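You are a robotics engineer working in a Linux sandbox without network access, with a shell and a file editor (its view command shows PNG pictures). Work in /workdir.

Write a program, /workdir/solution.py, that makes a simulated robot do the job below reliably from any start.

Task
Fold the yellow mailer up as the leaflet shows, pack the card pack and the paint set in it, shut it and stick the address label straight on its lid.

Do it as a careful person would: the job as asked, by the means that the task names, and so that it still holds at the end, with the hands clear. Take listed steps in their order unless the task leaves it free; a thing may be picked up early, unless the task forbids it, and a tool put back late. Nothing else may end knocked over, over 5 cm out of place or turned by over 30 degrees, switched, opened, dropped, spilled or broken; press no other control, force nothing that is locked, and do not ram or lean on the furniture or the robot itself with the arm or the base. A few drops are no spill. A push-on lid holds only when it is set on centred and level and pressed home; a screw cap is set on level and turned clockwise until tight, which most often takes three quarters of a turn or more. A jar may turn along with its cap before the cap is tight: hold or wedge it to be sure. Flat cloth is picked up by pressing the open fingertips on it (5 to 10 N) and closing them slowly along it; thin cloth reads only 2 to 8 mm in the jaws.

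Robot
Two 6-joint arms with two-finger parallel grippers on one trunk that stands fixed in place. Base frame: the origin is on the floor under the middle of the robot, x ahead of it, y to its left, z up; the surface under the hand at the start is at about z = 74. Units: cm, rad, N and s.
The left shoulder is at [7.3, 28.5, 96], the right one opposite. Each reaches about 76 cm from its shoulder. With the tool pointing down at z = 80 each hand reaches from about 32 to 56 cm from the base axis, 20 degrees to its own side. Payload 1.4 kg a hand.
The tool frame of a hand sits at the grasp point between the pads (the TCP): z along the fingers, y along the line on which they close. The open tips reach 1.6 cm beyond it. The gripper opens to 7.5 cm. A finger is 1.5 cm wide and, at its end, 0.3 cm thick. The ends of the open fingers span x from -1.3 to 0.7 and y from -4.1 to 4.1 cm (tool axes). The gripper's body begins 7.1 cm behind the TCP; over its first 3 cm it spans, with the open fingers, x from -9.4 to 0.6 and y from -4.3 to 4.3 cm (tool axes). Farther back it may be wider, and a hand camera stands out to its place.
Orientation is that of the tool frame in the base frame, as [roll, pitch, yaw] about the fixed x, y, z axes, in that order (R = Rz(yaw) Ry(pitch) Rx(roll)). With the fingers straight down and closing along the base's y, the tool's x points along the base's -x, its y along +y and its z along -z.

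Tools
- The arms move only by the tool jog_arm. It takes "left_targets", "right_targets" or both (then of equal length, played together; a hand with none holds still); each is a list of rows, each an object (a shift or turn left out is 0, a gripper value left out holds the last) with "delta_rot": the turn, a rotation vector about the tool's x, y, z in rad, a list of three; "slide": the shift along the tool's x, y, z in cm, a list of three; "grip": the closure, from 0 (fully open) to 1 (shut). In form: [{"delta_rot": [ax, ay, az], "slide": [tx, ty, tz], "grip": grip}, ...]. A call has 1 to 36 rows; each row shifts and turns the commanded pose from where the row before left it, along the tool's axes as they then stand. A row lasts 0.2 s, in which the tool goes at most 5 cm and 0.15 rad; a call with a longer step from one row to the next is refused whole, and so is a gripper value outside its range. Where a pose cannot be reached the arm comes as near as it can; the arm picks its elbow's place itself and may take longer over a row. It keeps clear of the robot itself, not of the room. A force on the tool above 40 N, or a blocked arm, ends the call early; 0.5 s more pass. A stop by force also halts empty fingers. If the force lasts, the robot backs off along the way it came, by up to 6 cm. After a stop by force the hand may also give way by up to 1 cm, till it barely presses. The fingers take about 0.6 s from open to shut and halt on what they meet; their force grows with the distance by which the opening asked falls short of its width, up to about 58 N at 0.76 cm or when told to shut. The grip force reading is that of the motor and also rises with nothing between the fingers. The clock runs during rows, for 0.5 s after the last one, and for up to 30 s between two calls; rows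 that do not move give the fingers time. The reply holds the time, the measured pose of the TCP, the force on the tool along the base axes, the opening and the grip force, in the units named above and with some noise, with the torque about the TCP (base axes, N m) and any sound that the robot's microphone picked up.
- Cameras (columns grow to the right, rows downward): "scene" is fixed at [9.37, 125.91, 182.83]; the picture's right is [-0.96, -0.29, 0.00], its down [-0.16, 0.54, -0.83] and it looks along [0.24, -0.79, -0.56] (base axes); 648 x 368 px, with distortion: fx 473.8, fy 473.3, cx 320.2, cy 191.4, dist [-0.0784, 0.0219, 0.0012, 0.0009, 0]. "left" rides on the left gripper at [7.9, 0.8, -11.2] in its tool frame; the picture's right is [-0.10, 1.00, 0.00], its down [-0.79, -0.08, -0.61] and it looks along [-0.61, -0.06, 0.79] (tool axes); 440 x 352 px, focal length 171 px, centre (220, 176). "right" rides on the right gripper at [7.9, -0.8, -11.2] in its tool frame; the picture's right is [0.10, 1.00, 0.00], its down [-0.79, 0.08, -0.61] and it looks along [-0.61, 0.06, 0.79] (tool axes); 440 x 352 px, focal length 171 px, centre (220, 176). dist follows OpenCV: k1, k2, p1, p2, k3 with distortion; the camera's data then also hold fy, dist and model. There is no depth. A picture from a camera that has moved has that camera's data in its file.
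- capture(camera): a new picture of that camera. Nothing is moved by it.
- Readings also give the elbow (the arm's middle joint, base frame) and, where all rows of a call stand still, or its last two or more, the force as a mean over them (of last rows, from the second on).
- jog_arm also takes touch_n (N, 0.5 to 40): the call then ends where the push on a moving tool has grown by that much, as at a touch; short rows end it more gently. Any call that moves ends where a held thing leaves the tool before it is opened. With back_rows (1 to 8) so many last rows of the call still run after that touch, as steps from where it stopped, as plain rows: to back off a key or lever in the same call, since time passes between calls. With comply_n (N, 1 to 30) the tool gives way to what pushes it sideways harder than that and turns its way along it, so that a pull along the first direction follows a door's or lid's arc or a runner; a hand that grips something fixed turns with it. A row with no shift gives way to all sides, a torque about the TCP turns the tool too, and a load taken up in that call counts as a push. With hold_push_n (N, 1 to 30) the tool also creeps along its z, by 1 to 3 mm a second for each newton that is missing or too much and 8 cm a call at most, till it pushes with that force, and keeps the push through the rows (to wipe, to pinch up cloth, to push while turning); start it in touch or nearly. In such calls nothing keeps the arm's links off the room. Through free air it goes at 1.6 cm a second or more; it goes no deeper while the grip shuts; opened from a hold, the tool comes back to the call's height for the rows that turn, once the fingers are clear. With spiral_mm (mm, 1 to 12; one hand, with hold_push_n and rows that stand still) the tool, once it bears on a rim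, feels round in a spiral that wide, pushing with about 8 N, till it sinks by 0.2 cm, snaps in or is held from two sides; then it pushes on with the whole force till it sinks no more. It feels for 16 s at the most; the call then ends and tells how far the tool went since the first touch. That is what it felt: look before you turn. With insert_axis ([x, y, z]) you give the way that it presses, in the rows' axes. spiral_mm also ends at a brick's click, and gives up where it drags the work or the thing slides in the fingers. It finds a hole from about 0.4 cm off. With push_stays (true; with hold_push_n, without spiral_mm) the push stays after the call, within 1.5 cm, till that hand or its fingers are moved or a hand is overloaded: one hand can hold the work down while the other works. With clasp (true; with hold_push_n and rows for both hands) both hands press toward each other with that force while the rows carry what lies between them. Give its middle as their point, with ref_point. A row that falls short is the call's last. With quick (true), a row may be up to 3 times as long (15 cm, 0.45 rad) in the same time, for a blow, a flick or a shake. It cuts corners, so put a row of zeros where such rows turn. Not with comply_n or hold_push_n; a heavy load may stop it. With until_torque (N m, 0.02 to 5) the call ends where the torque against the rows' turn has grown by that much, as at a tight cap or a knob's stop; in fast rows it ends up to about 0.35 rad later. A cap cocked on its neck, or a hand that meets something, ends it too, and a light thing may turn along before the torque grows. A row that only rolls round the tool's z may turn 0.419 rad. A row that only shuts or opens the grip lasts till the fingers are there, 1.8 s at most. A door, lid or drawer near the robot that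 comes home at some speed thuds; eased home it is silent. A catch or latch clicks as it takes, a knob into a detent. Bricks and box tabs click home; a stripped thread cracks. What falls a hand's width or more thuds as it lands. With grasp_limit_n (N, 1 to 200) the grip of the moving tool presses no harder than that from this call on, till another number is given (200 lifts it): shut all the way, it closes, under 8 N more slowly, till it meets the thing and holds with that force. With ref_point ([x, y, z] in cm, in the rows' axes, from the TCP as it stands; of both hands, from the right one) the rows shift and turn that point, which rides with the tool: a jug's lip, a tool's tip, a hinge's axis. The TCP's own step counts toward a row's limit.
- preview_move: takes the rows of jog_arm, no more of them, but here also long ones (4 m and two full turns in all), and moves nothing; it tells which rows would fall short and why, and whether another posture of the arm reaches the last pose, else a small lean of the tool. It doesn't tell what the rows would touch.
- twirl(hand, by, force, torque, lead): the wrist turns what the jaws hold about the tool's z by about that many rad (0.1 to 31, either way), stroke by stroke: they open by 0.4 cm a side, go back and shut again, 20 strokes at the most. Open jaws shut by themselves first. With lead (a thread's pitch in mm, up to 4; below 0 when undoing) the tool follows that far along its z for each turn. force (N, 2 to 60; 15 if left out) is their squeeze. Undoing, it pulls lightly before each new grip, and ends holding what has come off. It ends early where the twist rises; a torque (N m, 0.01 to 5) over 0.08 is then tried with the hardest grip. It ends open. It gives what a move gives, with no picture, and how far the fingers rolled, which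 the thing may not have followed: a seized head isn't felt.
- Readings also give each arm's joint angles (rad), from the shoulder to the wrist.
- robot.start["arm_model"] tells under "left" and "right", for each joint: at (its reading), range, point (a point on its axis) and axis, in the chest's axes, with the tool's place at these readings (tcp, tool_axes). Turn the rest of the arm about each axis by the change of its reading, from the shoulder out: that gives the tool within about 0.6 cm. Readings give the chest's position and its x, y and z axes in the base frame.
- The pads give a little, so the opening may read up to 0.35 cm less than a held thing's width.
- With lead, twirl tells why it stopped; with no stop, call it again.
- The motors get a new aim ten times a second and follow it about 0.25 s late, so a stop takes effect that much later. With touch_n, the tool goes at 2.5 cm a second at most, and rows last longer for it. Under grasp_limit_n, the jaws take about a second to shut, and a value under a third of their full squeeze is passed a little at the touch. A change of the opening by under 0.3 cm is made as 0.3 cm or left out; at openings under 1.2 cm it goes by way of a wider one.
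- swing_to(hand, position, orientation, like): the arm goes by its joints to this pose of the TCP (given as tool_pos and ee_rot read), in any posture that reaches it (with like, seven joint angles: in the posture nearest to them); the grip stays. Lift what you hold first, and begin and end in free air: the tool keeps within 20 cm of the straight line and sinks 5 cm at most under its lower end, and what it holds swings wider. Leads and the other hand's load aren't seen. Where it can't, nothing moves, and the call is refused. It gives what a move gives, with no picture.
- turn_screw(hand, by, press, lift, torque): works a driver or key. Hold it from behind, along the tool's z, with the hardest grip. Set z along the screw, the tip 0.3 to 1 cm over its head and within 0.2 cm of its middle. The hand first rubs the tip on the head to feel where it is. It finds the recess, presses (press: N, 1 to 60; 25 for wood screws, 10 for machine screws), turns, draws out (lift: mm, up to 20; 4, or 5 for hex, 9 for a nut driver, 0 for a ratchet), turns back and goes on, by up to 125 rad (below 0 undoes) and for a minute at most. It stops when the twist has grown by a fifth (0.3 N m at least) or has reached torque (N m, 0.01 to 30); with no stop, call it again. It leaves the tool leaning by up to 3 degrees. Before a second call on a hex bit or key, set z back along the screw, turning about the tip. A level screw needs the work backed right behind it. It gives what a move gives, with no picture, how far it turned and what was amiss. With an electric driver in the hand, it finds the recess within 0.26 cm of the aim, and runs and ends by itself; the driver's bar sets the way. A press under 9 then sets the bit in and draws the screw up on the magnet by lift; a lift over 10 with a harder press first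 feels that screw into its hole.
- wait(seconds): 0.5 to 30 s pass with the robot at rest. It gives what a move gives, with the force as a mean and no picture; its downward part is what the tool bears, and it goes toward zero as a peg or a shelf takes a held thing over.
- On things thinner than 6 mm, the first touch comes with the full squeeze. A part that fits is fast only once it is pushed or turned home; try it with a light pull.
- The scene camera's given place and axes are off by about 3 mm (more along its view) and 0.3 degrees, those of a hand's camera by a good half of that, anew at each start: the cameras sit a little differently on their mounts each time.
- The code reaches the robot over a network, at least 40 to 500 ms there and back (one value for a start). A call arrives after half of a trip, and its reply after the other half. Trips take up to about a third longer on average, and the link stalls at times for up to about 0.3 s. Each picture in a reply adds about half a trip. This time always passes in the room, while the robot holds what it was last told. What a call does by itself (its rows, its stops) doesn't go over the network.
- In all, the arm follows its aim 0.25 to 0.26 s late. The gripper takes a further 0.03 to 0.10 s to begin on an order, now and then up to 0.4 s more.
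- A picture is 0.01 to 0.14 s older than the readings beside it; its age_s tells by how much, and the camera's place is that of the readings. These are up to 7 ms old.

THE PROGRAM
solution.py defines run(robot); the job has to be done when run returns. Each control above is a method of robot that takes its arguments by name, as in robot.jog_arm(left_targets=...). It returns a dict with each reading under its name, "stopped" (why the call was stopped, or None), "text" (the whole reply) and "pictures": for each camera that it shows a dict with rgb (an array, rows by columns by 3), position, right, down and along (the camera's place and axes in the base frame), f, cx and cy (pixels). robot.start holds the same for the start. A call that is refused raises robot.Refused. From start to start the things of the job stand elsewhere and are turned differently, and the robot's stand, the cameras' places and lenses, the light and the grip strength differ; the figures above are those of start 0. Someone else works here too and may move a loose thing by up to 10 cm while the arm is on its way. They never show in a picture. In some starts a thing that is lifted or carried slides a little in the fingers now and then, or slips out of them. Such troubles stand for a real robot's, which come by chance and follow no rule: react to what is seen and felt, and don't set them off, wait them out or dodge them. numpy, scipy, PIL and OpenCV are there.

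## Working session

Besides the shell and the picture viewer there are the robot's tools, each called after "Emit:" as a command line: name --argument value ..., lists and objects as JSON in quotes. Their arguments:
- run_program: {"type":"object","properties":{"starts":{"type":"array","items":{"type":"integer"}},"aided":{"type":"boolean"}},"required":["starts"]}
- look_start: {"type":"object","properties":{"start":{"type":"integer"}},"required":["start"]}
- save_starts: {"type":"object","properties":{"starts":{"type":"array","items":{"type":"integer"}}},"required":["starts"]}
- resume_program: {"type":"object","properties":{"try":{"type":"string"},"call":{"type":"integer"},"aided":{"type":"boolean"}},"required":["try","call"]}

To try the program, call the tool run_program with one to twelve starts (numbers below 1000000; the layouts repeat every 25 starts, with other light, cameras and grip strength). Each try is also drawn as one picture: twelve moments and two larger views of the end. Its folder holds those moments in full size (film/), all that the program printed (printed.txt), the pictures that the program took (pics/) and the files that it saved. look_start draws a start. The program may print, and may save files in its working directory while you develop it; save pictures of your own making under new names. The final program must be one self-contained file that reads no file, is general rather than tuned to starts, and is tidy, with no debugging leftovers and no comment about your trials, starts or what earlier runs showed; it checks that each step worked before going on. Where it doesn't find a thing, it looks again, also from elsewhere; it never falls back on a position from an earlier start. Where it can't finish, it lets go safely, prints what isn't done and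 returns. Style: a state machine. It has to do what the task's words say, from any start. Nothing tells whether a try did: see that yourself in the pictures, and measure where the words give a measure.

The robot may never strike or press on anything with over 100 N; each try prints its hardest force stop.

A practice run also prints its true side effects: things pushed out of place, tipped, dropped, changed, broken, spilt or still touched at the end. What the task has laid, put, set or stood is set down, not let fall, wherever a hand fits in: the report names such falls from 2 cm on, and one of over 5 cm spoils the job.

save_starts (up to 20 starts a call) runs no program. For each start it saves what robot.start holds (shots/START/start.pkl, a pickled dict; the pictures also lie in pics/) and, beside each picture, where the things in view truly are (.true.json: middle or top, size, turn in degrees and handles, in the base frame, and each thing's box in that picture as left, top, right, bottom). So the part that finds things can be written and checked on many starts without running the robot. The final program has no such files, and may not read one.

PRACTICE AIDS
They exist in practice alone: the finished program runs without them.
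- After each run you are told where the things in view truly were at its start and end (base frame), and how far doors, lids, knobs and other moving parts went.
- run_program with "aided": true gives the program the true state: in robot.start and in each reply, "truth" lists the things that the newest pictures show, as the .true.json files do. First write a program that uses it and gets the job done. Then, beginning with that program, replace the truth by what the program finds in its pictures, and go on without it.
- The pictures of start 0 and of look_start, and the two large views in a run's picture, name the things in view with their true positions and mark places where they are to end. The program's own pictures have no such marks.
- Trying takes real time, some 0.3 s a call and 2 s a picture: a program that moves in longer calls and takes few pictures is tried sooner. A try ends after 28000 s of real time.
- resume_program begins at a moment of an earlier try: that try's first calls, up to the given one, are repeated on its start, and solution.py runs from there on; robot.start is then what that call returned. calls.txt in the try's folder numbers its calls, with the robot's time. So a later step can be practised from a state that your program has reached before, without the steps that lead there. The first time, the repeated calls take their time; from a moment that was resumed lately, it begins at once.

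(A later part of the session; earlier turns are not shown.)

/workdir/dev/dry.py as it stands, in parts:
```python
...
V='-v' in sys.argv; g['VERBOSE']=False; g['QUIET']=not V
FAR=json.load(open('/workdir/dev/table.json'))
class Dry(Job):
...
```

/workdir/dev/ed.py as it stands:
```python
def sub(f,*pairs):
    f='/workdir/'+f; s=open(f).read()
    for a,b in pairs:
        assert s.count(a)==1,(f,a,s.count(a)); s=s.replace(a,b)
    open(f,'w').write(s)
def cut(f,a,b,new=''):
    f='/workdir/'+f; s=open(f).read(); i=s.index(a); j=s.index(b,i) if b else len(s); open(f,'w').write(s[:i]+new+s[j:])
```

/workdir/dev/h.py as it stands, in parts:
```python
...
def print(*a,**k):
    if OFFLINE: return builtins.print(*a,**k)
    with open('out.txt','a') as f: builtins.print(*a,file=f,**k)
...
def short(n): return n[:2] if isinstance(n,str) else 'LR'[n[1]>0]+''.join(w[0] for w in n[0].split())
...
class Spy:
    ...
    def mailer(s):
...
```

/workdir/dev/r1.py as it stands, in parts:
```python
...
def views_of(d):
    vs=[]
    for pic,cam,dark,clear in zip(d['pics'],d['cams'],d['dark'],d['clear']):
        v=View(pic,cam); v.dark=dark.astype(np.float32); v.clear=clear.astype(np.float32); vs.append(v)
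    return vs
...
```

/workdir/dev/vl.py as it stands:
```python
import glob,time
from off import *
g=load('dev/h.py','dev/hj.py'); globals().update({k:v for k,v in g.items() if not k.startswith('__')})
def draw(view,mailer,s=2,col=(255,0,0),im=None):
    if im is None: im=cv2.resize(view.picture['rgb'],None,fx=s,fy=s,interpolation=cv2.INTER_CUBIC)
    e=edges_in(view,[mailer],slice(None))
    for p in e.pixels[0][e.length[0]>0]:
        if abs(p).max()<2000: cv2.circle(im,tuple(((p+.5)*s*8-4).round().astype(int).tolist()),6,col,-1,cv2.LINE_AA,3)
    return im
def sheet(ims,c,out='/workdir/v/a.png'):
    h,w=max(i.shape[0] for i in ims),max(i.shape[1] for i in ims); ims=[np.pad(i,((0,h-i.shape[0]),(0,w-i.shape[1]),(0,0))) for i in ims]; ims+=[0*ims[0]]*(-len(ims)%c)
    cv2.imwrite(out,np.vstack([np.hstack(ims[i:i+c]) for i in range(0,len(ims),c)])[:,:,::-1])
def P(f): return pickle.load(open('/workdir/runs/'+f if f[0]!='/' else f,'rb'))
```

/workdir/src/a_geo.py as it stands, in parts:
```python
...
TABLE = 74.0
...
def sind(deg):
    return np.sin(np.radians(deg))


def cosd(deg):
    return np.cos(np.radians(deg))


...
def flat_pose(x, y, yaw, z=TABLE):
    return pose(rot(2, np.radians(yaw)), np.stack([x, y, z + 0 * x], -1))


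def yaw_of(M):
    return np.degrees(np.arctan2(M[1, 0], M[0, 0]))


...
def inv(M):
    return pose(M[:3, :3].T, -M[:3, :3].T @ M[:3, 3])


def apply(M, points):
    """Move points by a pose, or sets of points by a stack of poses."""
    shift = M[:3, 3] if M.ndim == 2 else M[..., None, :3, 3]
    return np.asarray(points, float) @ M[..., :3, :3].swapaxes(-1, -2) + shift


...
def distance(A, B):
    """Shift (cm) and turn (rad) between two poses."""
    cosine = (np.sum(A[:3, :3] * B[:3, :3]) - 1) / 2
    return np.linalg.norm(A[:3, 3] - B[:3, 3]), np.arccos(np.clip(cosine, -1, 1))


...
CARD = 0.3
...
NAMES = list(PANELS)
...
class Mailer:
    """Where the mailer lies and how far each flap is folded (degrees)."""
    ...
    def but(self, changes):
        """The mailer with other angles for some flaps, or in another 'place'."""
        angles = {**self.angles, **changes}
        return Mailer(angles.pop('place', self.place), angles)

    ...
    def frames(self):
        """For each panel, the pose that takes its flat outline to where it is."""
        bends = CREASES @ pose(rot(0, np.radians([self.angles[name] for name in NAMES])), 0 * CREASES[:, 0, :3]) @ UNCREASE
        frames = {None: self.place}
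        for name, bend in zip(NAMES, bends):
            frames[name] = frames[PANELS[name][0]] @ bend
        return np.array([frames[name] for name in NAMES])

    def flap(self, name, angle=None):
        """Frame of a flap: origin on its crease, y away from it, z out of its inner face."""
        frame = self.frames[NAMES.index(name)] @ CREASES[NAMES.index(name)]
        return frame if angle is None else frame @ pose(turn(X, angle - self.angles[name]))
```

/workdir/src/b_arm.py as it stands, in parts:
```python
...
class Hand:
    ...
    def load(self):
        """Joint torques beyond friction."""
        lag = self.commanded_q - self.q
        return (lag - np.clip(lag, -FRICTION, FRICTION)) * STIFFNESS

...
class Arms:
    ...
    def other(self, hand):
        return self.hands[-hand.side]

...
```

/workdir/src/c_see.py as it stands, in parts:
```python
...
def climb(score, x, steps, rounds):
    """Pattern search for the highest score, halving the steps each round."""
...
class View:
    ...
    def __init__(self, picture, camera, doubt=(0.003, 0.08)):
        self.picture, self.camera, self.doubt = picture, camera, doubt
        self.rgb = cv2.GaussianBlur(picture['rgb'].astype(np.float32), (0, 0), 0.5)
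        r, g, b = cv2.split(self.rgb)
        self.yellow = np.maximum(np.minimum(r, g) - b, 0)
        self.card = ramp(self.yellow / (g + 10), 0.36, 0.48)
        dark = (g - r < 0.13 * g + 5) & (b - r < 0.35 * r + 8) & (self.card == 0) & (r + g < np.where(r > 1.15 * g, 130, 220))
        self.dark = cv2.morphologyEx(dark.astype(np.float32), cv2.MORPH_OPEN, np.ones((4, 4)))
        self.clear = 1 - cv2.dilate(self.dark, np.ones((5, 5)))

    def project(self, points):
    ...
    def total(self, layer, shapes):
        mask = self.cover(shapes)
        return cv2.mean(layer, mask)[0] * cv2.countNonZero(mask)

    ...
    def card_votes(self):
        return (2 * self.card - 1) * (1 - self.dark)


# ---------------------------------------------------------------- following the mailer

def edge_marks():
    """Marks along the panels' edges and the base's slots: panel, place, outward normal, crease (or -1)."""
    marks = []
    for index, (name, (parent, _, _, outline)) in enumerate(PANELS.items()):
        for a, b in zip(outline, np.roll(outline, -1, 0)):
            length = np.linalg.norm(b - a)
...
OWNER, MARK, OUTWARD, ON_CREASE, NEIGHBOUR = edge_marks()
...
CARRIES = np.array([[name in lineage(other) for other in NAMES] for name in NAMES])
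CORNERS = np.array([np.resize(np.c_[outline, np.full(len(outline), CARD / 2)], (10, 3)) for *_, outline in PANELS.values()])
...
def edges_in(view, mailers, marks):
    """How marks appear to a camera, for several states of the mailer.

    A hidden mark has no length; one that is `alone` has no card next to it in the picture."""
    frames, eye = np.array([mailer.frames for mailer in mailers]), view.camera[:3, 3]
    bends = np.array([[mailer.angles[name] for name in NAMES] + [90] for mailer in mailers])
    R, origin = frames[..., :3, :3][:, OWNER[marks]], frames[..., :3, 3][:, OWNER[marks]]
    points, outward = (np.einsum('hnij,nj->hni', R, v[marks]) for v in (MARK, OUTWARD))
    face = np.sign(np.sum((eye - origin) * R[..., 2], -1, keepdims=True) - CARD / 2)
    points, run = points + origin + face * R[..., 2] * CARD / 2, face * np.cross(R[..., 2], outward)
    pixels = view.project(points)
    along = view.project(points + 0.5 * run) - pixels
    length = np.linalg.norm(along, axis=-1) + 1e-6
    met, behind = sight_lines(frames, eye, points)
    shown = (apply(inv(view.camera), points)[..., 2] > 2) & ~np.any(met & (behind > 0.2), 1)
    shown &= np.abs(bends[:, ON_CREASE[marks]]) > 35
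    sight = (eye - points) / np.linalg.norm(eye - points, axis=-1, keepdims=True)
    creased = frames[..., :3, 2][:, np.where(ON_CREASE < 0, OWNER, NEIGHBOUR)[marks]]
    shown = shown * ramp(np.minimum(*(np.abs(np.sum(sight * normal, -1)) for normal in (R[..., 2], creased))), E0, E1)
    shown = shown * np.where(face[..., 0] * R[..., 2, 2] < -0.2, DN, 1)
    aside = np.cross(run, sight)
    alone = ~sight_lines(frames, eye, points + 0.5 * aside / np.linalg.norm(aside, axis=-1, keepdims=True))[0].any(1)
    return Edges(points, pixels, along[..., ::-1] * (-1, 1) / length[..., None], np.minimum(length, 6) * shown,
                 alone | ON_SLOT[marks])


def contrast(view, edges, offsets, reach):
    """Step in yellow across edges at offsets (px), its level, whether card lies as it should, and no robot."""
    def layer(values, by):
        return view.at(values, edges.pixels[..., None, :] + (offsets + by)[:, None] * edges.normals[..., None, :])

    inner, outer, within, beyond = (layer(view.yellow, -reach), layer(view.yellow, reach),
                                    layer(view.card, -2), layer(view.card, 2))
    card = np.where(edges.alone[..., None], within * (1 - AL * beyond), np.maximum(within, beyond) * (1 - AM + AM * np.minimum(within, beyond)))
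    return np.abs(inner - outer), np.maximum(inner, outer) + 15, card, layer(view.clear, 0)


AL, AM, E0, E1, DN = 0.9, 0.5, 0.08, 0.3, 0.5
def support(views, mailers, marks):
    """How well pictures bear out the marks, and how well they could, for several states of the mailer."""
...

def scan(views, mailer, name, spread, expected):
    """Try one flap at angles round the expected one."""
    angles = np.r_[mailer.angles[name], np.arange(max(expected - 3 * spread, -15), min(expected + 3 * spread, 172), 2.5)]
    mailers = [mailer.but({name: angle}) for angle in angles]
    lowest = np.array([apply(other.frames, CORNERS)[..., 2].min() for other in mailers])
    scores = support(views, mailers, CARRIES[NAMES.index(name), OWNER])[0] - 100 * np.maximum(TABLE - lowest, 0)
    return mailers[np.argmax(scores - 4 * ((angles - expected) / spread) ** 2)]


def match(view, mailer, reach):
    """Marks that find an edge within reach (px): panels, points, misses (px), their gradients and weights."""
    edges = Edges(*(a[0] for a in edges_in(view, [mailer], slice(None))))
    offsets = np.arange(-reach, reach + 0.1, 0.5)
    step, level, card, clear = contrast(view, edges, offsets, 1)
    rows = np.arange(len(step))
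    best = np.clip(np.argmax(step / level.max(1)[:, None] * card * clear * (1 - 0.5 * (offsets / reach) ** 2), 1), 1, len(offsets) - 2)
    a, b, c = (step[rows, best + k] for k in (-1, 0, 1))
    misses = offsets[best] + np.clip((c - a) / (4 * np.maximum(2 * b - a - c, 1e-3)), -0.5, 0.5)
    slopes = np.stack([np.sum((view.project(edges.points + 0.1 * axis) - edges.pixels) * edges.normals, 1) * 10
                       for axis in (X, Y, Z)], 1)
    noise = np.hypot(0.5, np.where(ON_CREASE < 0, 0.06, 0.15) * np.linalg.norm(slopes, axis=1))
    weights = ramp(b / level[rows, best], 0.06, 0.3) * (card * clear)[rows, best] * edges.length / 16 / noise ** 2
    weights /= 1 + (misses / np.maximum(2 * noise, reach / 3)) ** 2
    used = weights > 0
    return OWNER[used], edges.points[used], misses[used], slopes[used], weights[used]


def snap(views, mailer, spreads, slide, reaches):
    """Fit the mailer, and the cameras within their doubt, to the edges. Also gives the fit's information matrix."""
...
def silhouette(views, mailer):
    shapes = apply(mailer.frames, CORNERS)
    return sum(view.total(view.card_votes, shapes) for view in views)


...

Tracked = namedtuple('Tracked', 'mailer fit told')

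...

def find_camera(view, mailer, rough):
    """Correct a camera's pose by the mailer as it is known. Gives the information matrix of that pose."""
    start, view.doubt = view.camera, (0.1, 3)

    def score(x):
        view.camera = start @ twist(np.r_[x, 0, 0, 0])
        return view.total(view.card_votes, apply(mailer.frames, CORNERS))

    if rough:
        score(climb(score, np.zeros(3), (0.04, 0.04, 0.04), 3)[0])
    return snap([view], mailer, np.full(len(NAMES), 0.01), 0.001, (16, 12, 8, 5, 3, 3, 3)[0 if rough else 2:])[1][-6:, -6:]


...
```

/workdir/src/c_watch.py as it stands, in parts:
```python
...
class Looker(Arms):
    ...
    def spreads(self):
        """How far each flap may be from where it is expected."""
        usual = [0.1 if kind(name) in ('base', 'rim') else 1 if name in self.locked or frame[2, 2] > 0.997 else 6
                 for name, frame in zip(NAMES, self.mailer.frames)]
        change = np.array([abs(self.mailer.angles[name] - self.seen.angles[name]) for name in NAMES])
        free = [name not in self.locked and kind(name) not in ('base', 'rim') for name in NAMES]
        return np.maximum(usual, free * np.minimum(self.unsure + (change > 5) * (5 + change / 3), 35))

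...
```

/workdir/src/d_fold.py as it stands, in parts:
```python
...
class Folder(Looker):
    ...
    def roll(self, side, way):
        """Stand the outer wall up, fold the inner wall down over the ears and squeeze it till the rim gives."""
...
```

```bash
cd /workdir/dev; rm -rf src_bak5; cp -r ../src src_bak5; cat ed.py; cat > /tmp/e1.py <<'E'
import sys; sys.path.insert(0,'/workdir/dev')
from ed import *
F='c_see.py'
sub(F,
("E0, E1))","0.08, 0.3))"),("-0.2, DN, 1)","-0.2, 0.5, 1)"),
("within * (1 - AL * beyond), np.maximum(within, beyond) * (1 - AM + AM * np.minimum(within, beyond)))",
 "within * (1 - 0.9 * beyond),\n                    np.maximum(within, beyond) * (1 + np.minimum(within, beyond)) / 2)"),
("AL, AM, E0, E1, DN = 0.9, 0.5, 0.08, 0.3, 0.5\n",""),
("        self.clear = 1 - cv2.dilate(self.dark, np.ones((5, 5)))\n","        self.clear = self.unblocked = 1 - cv2.dilate(self.dark, np.ones((5, 5)))\n"),
("""        return (2 * self.card - 1) * (1 - self.dark)
""","""        return (2 * self.card - 1) * (1 - self.dark)

    @cached_property
    def halves(self):
        \"\"\"At half size: the card's tone (1 where it lies flat), where there is card, and what is clear.\"\"\"
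        yellow, card, clear = (cv2.resize(layer, None, fx=0.5, fy=0.5, interpolation=cv2.INTER_AREA)
                               for layer in (self.yellow, self.card, self.clear))
        level = float(np.quantile(np.r_[yellow[card * clear > 0.9], 120], 0.8))
        return np.minimum(yellow / level, 1.15) * np.minimum(2 * card + 0.3, 1), card, clear
"""))
cut(F,"def scan(views","def match(view",'''def footprint(view, outlines):
    """The pixels, at half size, of a convex solid whose outlines are given in the camera's frame."""
    lens, mask = view.picture, np.zeros(view.halves[0].shape, np.uint8)
    along = np.roll(outlines, -1, 1) - outlines
    crossings = outlines + along * np.clip((0.5 - outlines[..., 2:]) / (along[..., 2:] + 1e-9), 0, 1)
    points = np.r_[outlines, crossings].reshape(-1, 3)
    points = points[points[:, 2] > 0.49]
    if len(points):
        pixels = (points[:, :2] / points[:, 2:] * lens['f'] + (lens['cx'], lens['cy'])) / 2 - 0.5
        cv2.fillConvexPoly(mask, cv2.convexHull((pixels * 8).round().astype(np.int32)), 1, shift=3)
    return mask > 0


def paint(view, frames, which, canvas=None):
    """Add panels to a canvas of nearness and tone: upright faces are darker, and cut edges darker still."""
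    lens, shape = view.picture, view.halves[0].shape
    down, right = ((2 * np.arange(n, dtype=np.float32) + 1 - lens[c]) / lens['f'] for n, c in zip(shape, ('cy', 'cx')))
    nearness, tone = canvas = np.zeros((2, *shape), np.float32) if canvas is None else canvas.copy()
    for index in np.flatnonzero(which):
        M = inv(view.camera) @ frames[index]
        corners, normal = apply(M, CORNERS[index]), M[:3, 2] * -np.sign(M[:3, 2] @ M[:3, 3] + CARD / 2)
        faces = np.array([corners + normal * CARD / 2, corners - normal * CARD / 2])
        a, b, c = (normal / (normal @ corners[0])).tolist()
        far, near = (1 / np.maximum((corners[:, 2].max(), corners[:, 2].min()), 0.5)).tolist()
        plane = np.clip(a * right + (b * down[:, None] + c), far, near)
        shown = footprint(view, faces) & (plane > nearness)
        nearness[shown] = plane[shown]
        tone[shown] = np.where(footprint(view, faces[:1])[shown], 0.72 + view.camera[:3, :3] @ normal @ (-0.1, 0, 0.26), 0.4)
    return canvas


def mismatch(view, tone):
    """The steps that are left in a picture when a painting is taken from it; soft shadows count for little."""
    def steps(layer):
        return cv2.norm(layer[1:], layer[:-1], cv2.NORM_L1) + cv2.norm(layer[:, 1:], layer[:, :-1], cv2.NORM_L1)

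    seen, card, clear = view.halves
    rest = (seen - tone) * clear
    coarse, fine = (cv2.GaussianBlur(layer, (0, 0), 0.7) for layer in (rest, rest * card * (tone > 0)))
    return 0.17 * steps(cv2.pyrDown(coarse)) + 0.11 * steps(fine)


def scan(views, mailer, name, expected, former, spread):
    """A flap's likeliest angle and its doubt. It is near the expected angle, or else on the way from its former one."""
    low, high = max(min(expected, former) - 3.5 * spread, -14), min(max(expected, former) + 3.5 * spread, 172)
    angles = expected + 4 * np.arange(min((low - expected) // 4, 0), max((high - expected) // 4, 0) + 1)
    mailers, moving = [mailer.but({name: angle}) for angle in angles], CARRIES[NAMES.index(name)]
    lowest = np.array([apply(other.frames, CORNERS)[moving, :, 2].min() for other in mailers])
    costs = np.zeros(len(angles))
    for view in views:
        still = paint(view, mailer.frames, ~moving)
        mismatches = [mismatch(view, paint(view, other.frames, moving, still)[1]) for other in mailers]
        far = np.linalg.norm(apply(mailer.flap(name), 3 * Y) - view.camera[:3, 3])
        costs += min(far / 20, 2) * (mismatches - 0.05 * support([view], mailers, moving[OWNER])[0])
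    costs += 15 * np.maximum(min(TABLE - 0.1, lowest.max()) - lowest, 0)
    prior = (1 + ((angles - expected) / spread) ** 2 / 3) ** -2 + 0.012 * ((angles - former) * (angles - expected) <= 0)
    odds = prior * np.exp(-4 * np.arcsinh((costs - costs.min()) / 4))
    best = np.average(angles, weights=odds * (np.abs(angles - angles[odds.argmax()]) < 5))
    return best, np.sqrt(np.average((angles - best) ** 2, weights=odds))


''')
cut(F,"Tracked = namedtuple","def find_camera",'''def agreement(views, mailer):
    """How well pictures bear out the mailer's edges; about 0.4 when it is right."""
    found, possible = support(views, [mailer], slice(None))
    return found[0] / (possible[0] + 60)


def locate(views, mailer, spreads, reaches):
    """The mailer in the place that its edges show; its flaps may be off by their spreads, but stay as they are."""
    return mailer.but({'place': snap(views, mailer, np.minimum(spreads, 8), 1.0, reaches)[0].place})


def track(views, mailer, former, spreads):
    """The mailer as pictures show it, and the doubt left in each flap's angle, from a guess and its former state."""
    cameras, guesses, doubts = [view.camera for view in views], [], np.zeros(len(NAMES))

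    def misplaced(x):
        return mailer.but({'place': mailer.place @ flat_pose(*x, 0)})

    shift = climb(lambda x: silhouette(views, misplaced(x)) - 30 * x @ (x * (1, 1, 0.1)), np.zeros(3), (1, 1, 3), 3)[0]
    for guess in [mailer] + [misplaced(shift)] * int(np.abs(shift * (1, 1, 0.3)).max() > 0.4):
        for view, camera in zip(views, cameras):
            view.camera = camera
        guess = locate(views, guess, spreads, (12, 8, 5, 4))
        guesses.append((agreement(views, guess), guess, [view.camera for view in views]))
    _, guess, fitted = max(guesses, key=lambda found: found[0])
    for _ in range(3):
        for view, camera in zip(views, fitted):
            view.camera = camera
        before = guess
        for index, name in enumerate(NAMES):
            if spreads[index] > 3:
                angle, doubts[index] = scan(views, guess, name, mailer.angles[name], former.angles[name], spreads[index])
                guess = guess.but({name: angle})
        if max(abs(guess.angles[name] - before.angles[name]) for name in NAMES) < 7:
            break
        for view, camera in zip(views, cameras):
            view.camera = camera
        guess, fitted = locate(views, guess, np.minimum(spreads, 4), (10, 7, 5, 4)), None
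        fitted = [view.camera for view in views]
    return guess, doubts


''')
sub(F,("        guess, fitted = locate(views, guess, np.minimum(spreads, 4), (10, 7, 5, 4)), None\n","        guess = locate(views, guess, np.minimum(spreads, 4), (10, 7, 5, 4))\n"))
E
python3 /tmp/e1.py; cat off.py | head -20
```

```text
def sub(f,*pairs):
    f='/workdir/'+f; s=open(f).read()
    for a,b in pairs:
        assert s.count(a)==1,(f,a,s.count(a)); s=s.replace(a,b)
    open(f,'w').write(s)
def cut(f,a,b,new=''):
    f='/workdir/'+f; s=open(f).read(); i=s.index(a); j=s.index(b,i) if b else len(s); open(f,'w').write(s[:i]+new+s[j:])
import sys,os,pickle,json
os.environ['OPENBLAS_NUM_THREADS']='1'
def load(*files):
    import glob,linecache
    text=''.join(open(f).read() for f in sorted(glob.glob('/workdir/src/[a-g]_*.py'))+['/workdir/'+f for f in files]); linecache.cache['sol']=(len(text),None,text.splitlines(True),'sol')
    g={'__name__':'solmod'}; exec(compile(text,'sol','exec'),g); return g
class Refused(Exception): pass
class Fake:
    Refused=Refused
    def __init__(s,g,st=1):
        s.g=g; s.start={k:v for k,v in pickle.load(open(f'/workdir/shots/{st}/start.pkl','rb')).items()}; s.r=dict(s.start); s.r['stopped']=None; s.r['text']=''; s.r.pop('truth',None); [d.update({h+k:[0,0,0] for h in('left','right') for k in('_wrist_force','_ft_torque')}) for d in(s.r,s.start)]
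    def jog_arm(s,**k):
        g=s.g; Ro=g['Rotation']; r=s.r=dict(s.r); n=0
        for h in('left','right'):
            M=g['pose'](Ro.from_euler('xyz',r[h+'_ee_rot']).as_matrix(),r[h+'_tool_pos'])
            for row in k.get(h+'_targets',[]):
                M=M@g['twist'](row.get('delta_rot',[0]*3)+row.get('slide',[0]*3)); s.m=getattr(s,"thing",None) or .3; r[h+'_opening']=max(s.m,7.5*(1-row['grip'])); n=max(n,len(k[h+'_targets']))
            r[h+'_ee_rot']=Ro.from_matrix(M[:3,:3]).as_euler('xyz'); r[h+'_tool_pos']=M[:3,3]
        r['time']+=.2*n+.8; return r
    def wait(s,seconds): s.r['time']+=seconds; return s.rTraceback (most recent call last):
  File "/tmp/e1.py", line 4, in <module>
    sub(F,
    ~~~^^^
    ("E0, E1))","0.08, 0.3))"),("-0.2, DN, 1)","-0.2, 0.5, 1)"),
    ^^^^^^^^^^^^^^^^^^^^^^^^^^^^^^^^^^^^^^^^^^^^^^^^^^^^^^^^^^^^
    ...<13 lines>...
            return np.minimum(yellow / level, 1.15) * np.minimum(2 * card + 0.3, 1), card, clear
            ^^^^^^^^^^^^^^^^^^^^^^^^^^^^^^^^^^^^^^^^^^^^^^^^^^^^^^^^^^^^^^^^^^^^^^^^^^^^^^^^^^^^
    """))
    ^^^^^
  File "/workdir/dev/ed.py", line 2, in sub
    f='/workdir/'+f; s=open(f).read()
                       ~~~~^^^
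FileNotFoundError: [Errno 2] No such file or directory: '/workdir/c_see.py'
```

```bash
cd /workdir/dev; sed -i "s#F='c_see.py'#F='src/c_see.py'#" /tmp/e1.py; python3 /tmp/e1.py; cat > t5.py <<'E'
from r1 import *
cv2.setNumThreads(1)
runs=sys.argv[2:]; out=[]
for run in runs:
    own=None; last=None; unsure=np.zeros(len(NAMES))
    for f in sorted(glob.glob('/workdir/runs/%s/look_*.pkl'%run)):
        d=P(f); vs=views_of(d); P0,A0=d['prior']; T=Mailer(*d['true'])
        if own is None: own=last=Mailer(P0,A0)
        changed=np.array([abs(A0[n]-last.angles[n])>1.5 for n in NAMES])
        exp=Mailer(P0,{n:A0[n] if c or d['spreads'][i]<1.5 else own.angles[n] for i,(n,c) in enumerate(zip(NAMES,changed))})
        sp=np.where(d['spreads']<1.5,d['spreads'],np.maximum(np.where(changed,8,5),np.minimum(unsure,20)))
        if (d['spreads']>13).sum()>8: sp=np.where(sp>1.5,np.maximum(sp,14),sp)
        for v in vs: v.doubt=(.005,.12)
        t0=time.process_time(); m,unsure=track(vs,exp,own,sp); t=time.process_time()-t0
        D=inv(T.place)@m.place
        out.append(dict(f=f.split('runs/')[1],t=t,fit=agreement(vs,m),off=(np.linalg.norm(D[:2,3]),abs(yaw_of(D))),tilt=d['tilt'],
            flaps=[(n,changed[i],own.angles[n],exp.angles[n],m.angles[n],T.angles[n],unsure[i]) for i,n in enumerate(NAMES) if sp[i]>3 and n in d['known']]))
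        last=Mailer(*d['got']); last=Mailer(P0,{**A0,**{n:T.angles[n] for n in d['known']}}) if run.startswith('070') else last
        own=m
        if run.startswith('070'):   # a flap that the oracle moved a lot while it could not be seen is taken over
            own=m.but({n:T.angles[n] for i,n in enumerate(NAMES) if n in d['known'] and (unsure[i]>9 or abs(m.angles[n]-T.angles[n])>25)})
pickle.dump(out,open('/tmp/tr%s.pkl'%sys.argv[1],'wb'))
E
cat > t6.py <<'E'
import pickle,numpy as np
from vl import short
np.set_printoptions(precision=2,suppress=True,linewidth=170)
O=[o for k in '01' for o in pickle.load(open('/tmp/tr%s.pkl'%k,'rb')) if o['tilt']<2]
q=lambda a:np.quantile(a,[.5,.9,.99,1])
print(len(O),'t',q([o['t'] for o in O]),'shift',q([o['off'][0] for o in O]),'yaw',q([o['off'][1] for o in O]),'fit',np.sort([o['fit'] for o in O])[:10])
F=[(o['f'],*x) for o in O for x in o['flaps']]; A=np.array([x[2:] for x in F],float); e=np.abs(A[:,3]-A[:,4])
for c in (0,1):
    k=A[:,0]==c; print('changed',c,k.sum(),'err',q(e[k]),'prior err',q(np.abs(A[k,2]-A[k,4])),'doubt>9: %.2f'%(A[k,5]>9).mean(),'sure err',q(e[k&(A[:,5]<=9)]))
n=0
for x,ee in zip(F,e):
    if ee>12 and x[-1]<=9 and n<22: n+=1; print(x[0],short(x[1]),'former %.0f exp %.0f got %.0f true %.0f sd %.0f'%x[3:])
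print([(o['f'][9:],np.round(o['off'],1).tolist()) for o in O if o['off'][0]>.8 or o['off'][1]>2.5][:14])
E
(OMP_NUM_THREADS=1 python3 t5.py 0 070_start0 070_start1 070_start11 070_start15 & OMP_NUM_THREADS=1 python3 t5.py 1 070_start2 070_start21 070_start6 070_start8; wait) 2>&1 | tail; python3 t6.py
```

```text
Traceback (most recent call last):
  File "/workdir/dev/t5.py", line 14, in <module>
    t0=time.process_time(); m,unsure=track(vs,exp,own,sp); t=time.process_time()-t0
                                     ~~~~~^^^^^^^^^^^^^^^
TypeError: track() takes 3 positional arguments but 4 were given
Traceback (most recent call last):
  File "/workdir/dev/t5.py", line 14, in <module>
    t0=time.process_time(); m,unsure=track(vs,exp,own,sp); t=time.process_time()-t0
                                     ~~~~~^^^^^^^^^^^^^^^
TypeError: track() takes 3 positional arguments but 4 were given
Traceback (most recent call last):
  File "/tmp/e1.py", line 4, in <module>
    sub(F,
    ~~~^^^
    ("E0, E1))","0.08, 0.3))"),("-0.2, DN, 1)","-0.2, 0.5, 1)"),
    ^^^^^^^^^^^^^^^^^^^^^^^^^^^^^^^^^^^^^^^^^^^^^^^^^^^^^^^^^^^^
    ...<13 lines>...
            return np.minimum(yellow / level, 1.15) * np.minimum(2 * card + 0.3, 1), card, clear
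            ^^^^^^^^^^^^^^^^^^^^^^^^^^^^^^^^^^^^^^^^^^^^^^^^^^^^^^^^^^^^^^^^^^^^^^^^^^^^^^^^^^^^
    """))
    ^^^^^
  File "/workdir/dev/ed.py", line 4, in sub
    assert s.count(a)==1,(f,a,s.count(a)); s=s.replace(a,b)
           ^^^^^^^^^^^^^
AssertionError: ('/workdir/src/c_see.py', 'E0, E1))', 0)
Traceback (most recent call last):
  File "/workdir/dev/t6.py", line 4, in <module>
    O=[o for k in '01' for o in pickle.load(open('/tmp/tr%s.pkl'%k,'rb')) if o['tilt']<2]
                                            ~~~~^^^^^^^^^^^^^^^^^^^^^^^^
FileNotFoundError: [Errno 2] No such file or directory: '/tmp/tr0.pkl'
```

```bash
cd /workdir/dev; sed -i 's#("E0, E1))","0.08, 0.3))")#("))), E0, E1)","))), 0.08, 0.3)")#' /tmp/e1.py; python3 /tmp/e1.py 2>&1 | tail -1; (OMP_NUM_THREADS=1 python3 t5.py 0 070_start0 070_start1 070_start11 070_start15 & OMP_NUM_THREADS=1 python3 t5.py 1 070_start2 070_start21 070_start6 070_start8; wait) 2>&1 | tail -4; python3 t6.py
```

```text
593 t [0.25 0.57 1.37 2.34] shift [0.13 0.27 0.67 1.24] yaw [0.22 0.61 1.14 2.64] fit [-0.2  -0.15 -0.04  0.01  0.05  0.09  0.09  0.1   0.11  0.12]
changed 0 2208 err [ 1.29  4.46 10.66 25.23] prior err [ 1.3   4.73 10.88 42.54] doubt>9: 0.01 sure err [ 1.29  4.38 10.39 25.23]
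changed 1 214 err [ 1.41  6.23 73.67 98.2 ] prior err [ 5.01 20.67 73.31 82.18] doubt>9: 0.08 sure err [ 1.39  5.82 13.78 14.68]
070_start0/look_0481.pkl Ri former 68 exp 7 got 9 true 21 sd 2
070_start1/look_0455.pkl Li former 66 exp 7 got 6 true 19 sd 2
070_start1/look_0458.pkl Li former 6 exp 6 got 6 true 19 sd 1
070_start11/look_0585.pkl Ri former 58 exp 7 got 4 true 18 sd 2
070_start15/look_0281.pkl Rfe former 4 exp 4 got 4 true -9 sd 5
070_start15/look_0284.pkl Rfe former 4 exp 4 got 4 true -9 sd 5
070_start15/look_0289.pkl Rfe former 4 exp 4 got 4 true -9 sd 5
070_start2/look_0483.pkl Lo former 83 exp 83 got 75 true 50 sd 2
070_start2/look_0483.pkl Li former 30 exp 30 got 60 true 72 sd 8
070_start21/look_0432.pkl Rw former -7 exp -7 got -12 true 0 sd 3
070_start21/look_0437.pkl Rw former -12 exp -12 got -12 true 0 sd 5
070_start21/look_0442.pkl Rw former -12 exp -12 got -12 true 0 sd 5
070_start21/look_0457.pkl Li former 67 exp 7 got 7 true 22 sd 1
070_start21/look_0460.pkl Li former 7 exp 7 got 7 true 22 sd 1
070_start8/look_0506.pkl tu former 9 exp 9 got 13 true -0 sd 1
070_start8/look_0521.pkl tu former 14 exp 14 got 13 true -0 sd 2
070_start8/look_0545.pkl Li former 68 exp 7 got 7 true 21 sd 1
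[('0/look_0606.pkl', [1.0, 0.5]), ('0/look_0737.pkl', [1.2, 0.9]), ('11/look_0781.pkl', [1.1, 2.1]), ('15/look_0697.pkl', [0.3, 2.6])]
```

```bash
cd /workdir/dev; cat > /tmp/s4.py <<'E'
import sys; sys.path.insert(0,'/workdir/dev')
from r1 import *
O=[o for k in '01' for o in pickle.load(open('/tmp/tr%s.pkl'%k,'rb')) if o['tilt']<2]
print([(o['f'][9:],round(o['fit'],2)) for o in sorted(O,key=lambda o:o['fit'])[:7]])
for o in O:
    if o['f'] in('070_start1/look_0455.pkl','070_start21/look_0457.pkl'): print([(short(x[0]),np.round(x[2:]).tolist()) for x in o['flaps'] if x[1]])
    for x in o['flaps']:
        if x[1] and abs(x[4]-x[5])>20: print(o['f'][9:],short(x[0]),np.round(x[2:]))
R=[]; rng=np.random.default_rng(0)
for o in O[::4]:
    d=P(o['f']); vs=views_of(d); T=Mailer(*d['true']); row=[]
    a=rng.uniform(0,360); r=rng.uniform(3,10); bad=T.but({'place':T.place@flat_pose(r*cosd(a),r*sind(a),rng.uniform(-15,15),0)})
    for v in vs: v.doubt=(.005,.12)
    sp=np.where(d['spreads']<1.5,d['spreads'],5)
    def cov(m): return silhouette(vs,m)/(sum(v.total(1-v.dark,apply(m.frames,CORNERS)) for v in vs)+1)
    row=[cov(T)]; m,_=track(vs,bad,bad,sp); e=distance(m.place,T.place); R.append(row+[cov(m),agreement(vs,m),e[0],np.degrees(e[1])])
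R=np.array(R); ok=(R[:,3]<1)&(R[:,4]<3); print('true cov',np.quantile(R[:,0],[0,.02,.1,.5]),'recovered',ok.mean()); print(R[~ok][np.argsort(-R[~ok,2])][:8].round(2)); print('ok fit',np.sort(R[ok,2])[:6])
E
python3 /tmp/s4.py
```

```text
[('0/look_0737.pkl', np.float64(-0.2)), ('0/look_0598.pkl', np.float64(-0.15)), ('15/look_0706.pkl', np.float64(-0.04)), ('0/look_0593.pkl', np.float64(0.01)), ('0/look_0728.pkl', np.float64(0.05)), ('0/look_0616.pkl', np.float64(0.09)), ('11/look_0792.pkl', np.float64(0.09))]
0/look_0279.pkl Lfe [-6. 86. 87. 15. 13.]
0/look_0598.pkl Rw [ -3.  90. 106.   8.  17.]
1/look_0270.pkl Rfe [-9. 86. 97. 12. 28.]
[('Li', [66.0, 7.0, 6.0, 19.0, 2.0])]
2/look_0355.pkl Lfe [-5. 86. 86. 14. 34.]
21/look_0254.pkl Rfe [-6. 86. 86. 12. 35.]
[('Li', [67.0, 7.0, 7.0, 22.0, 1.0])]
8/look_0356.pkl Rfe [16. 86. 87. 17. 25.]
true cov [0.69 0.72 0.83 0.92] recovered 0.959731543624161
[[ 0.71  0.15 -0.25  6.04  2.32]
 [ 0.96  0.83 -0.43  3.31 10.37]
 [ 0.96  0.83 -0.48  5.51 22.27]
 [ 0.72  0.04 -0.53  5.01 11.26]
 [ 0.91  0.53 -0.55  9.41 40.56]
 [ 0.88  0.14 -0.66  8.69 12.23]]
ok fit [0.1  0.11 0.15 0.21 0.24 0.24]
```

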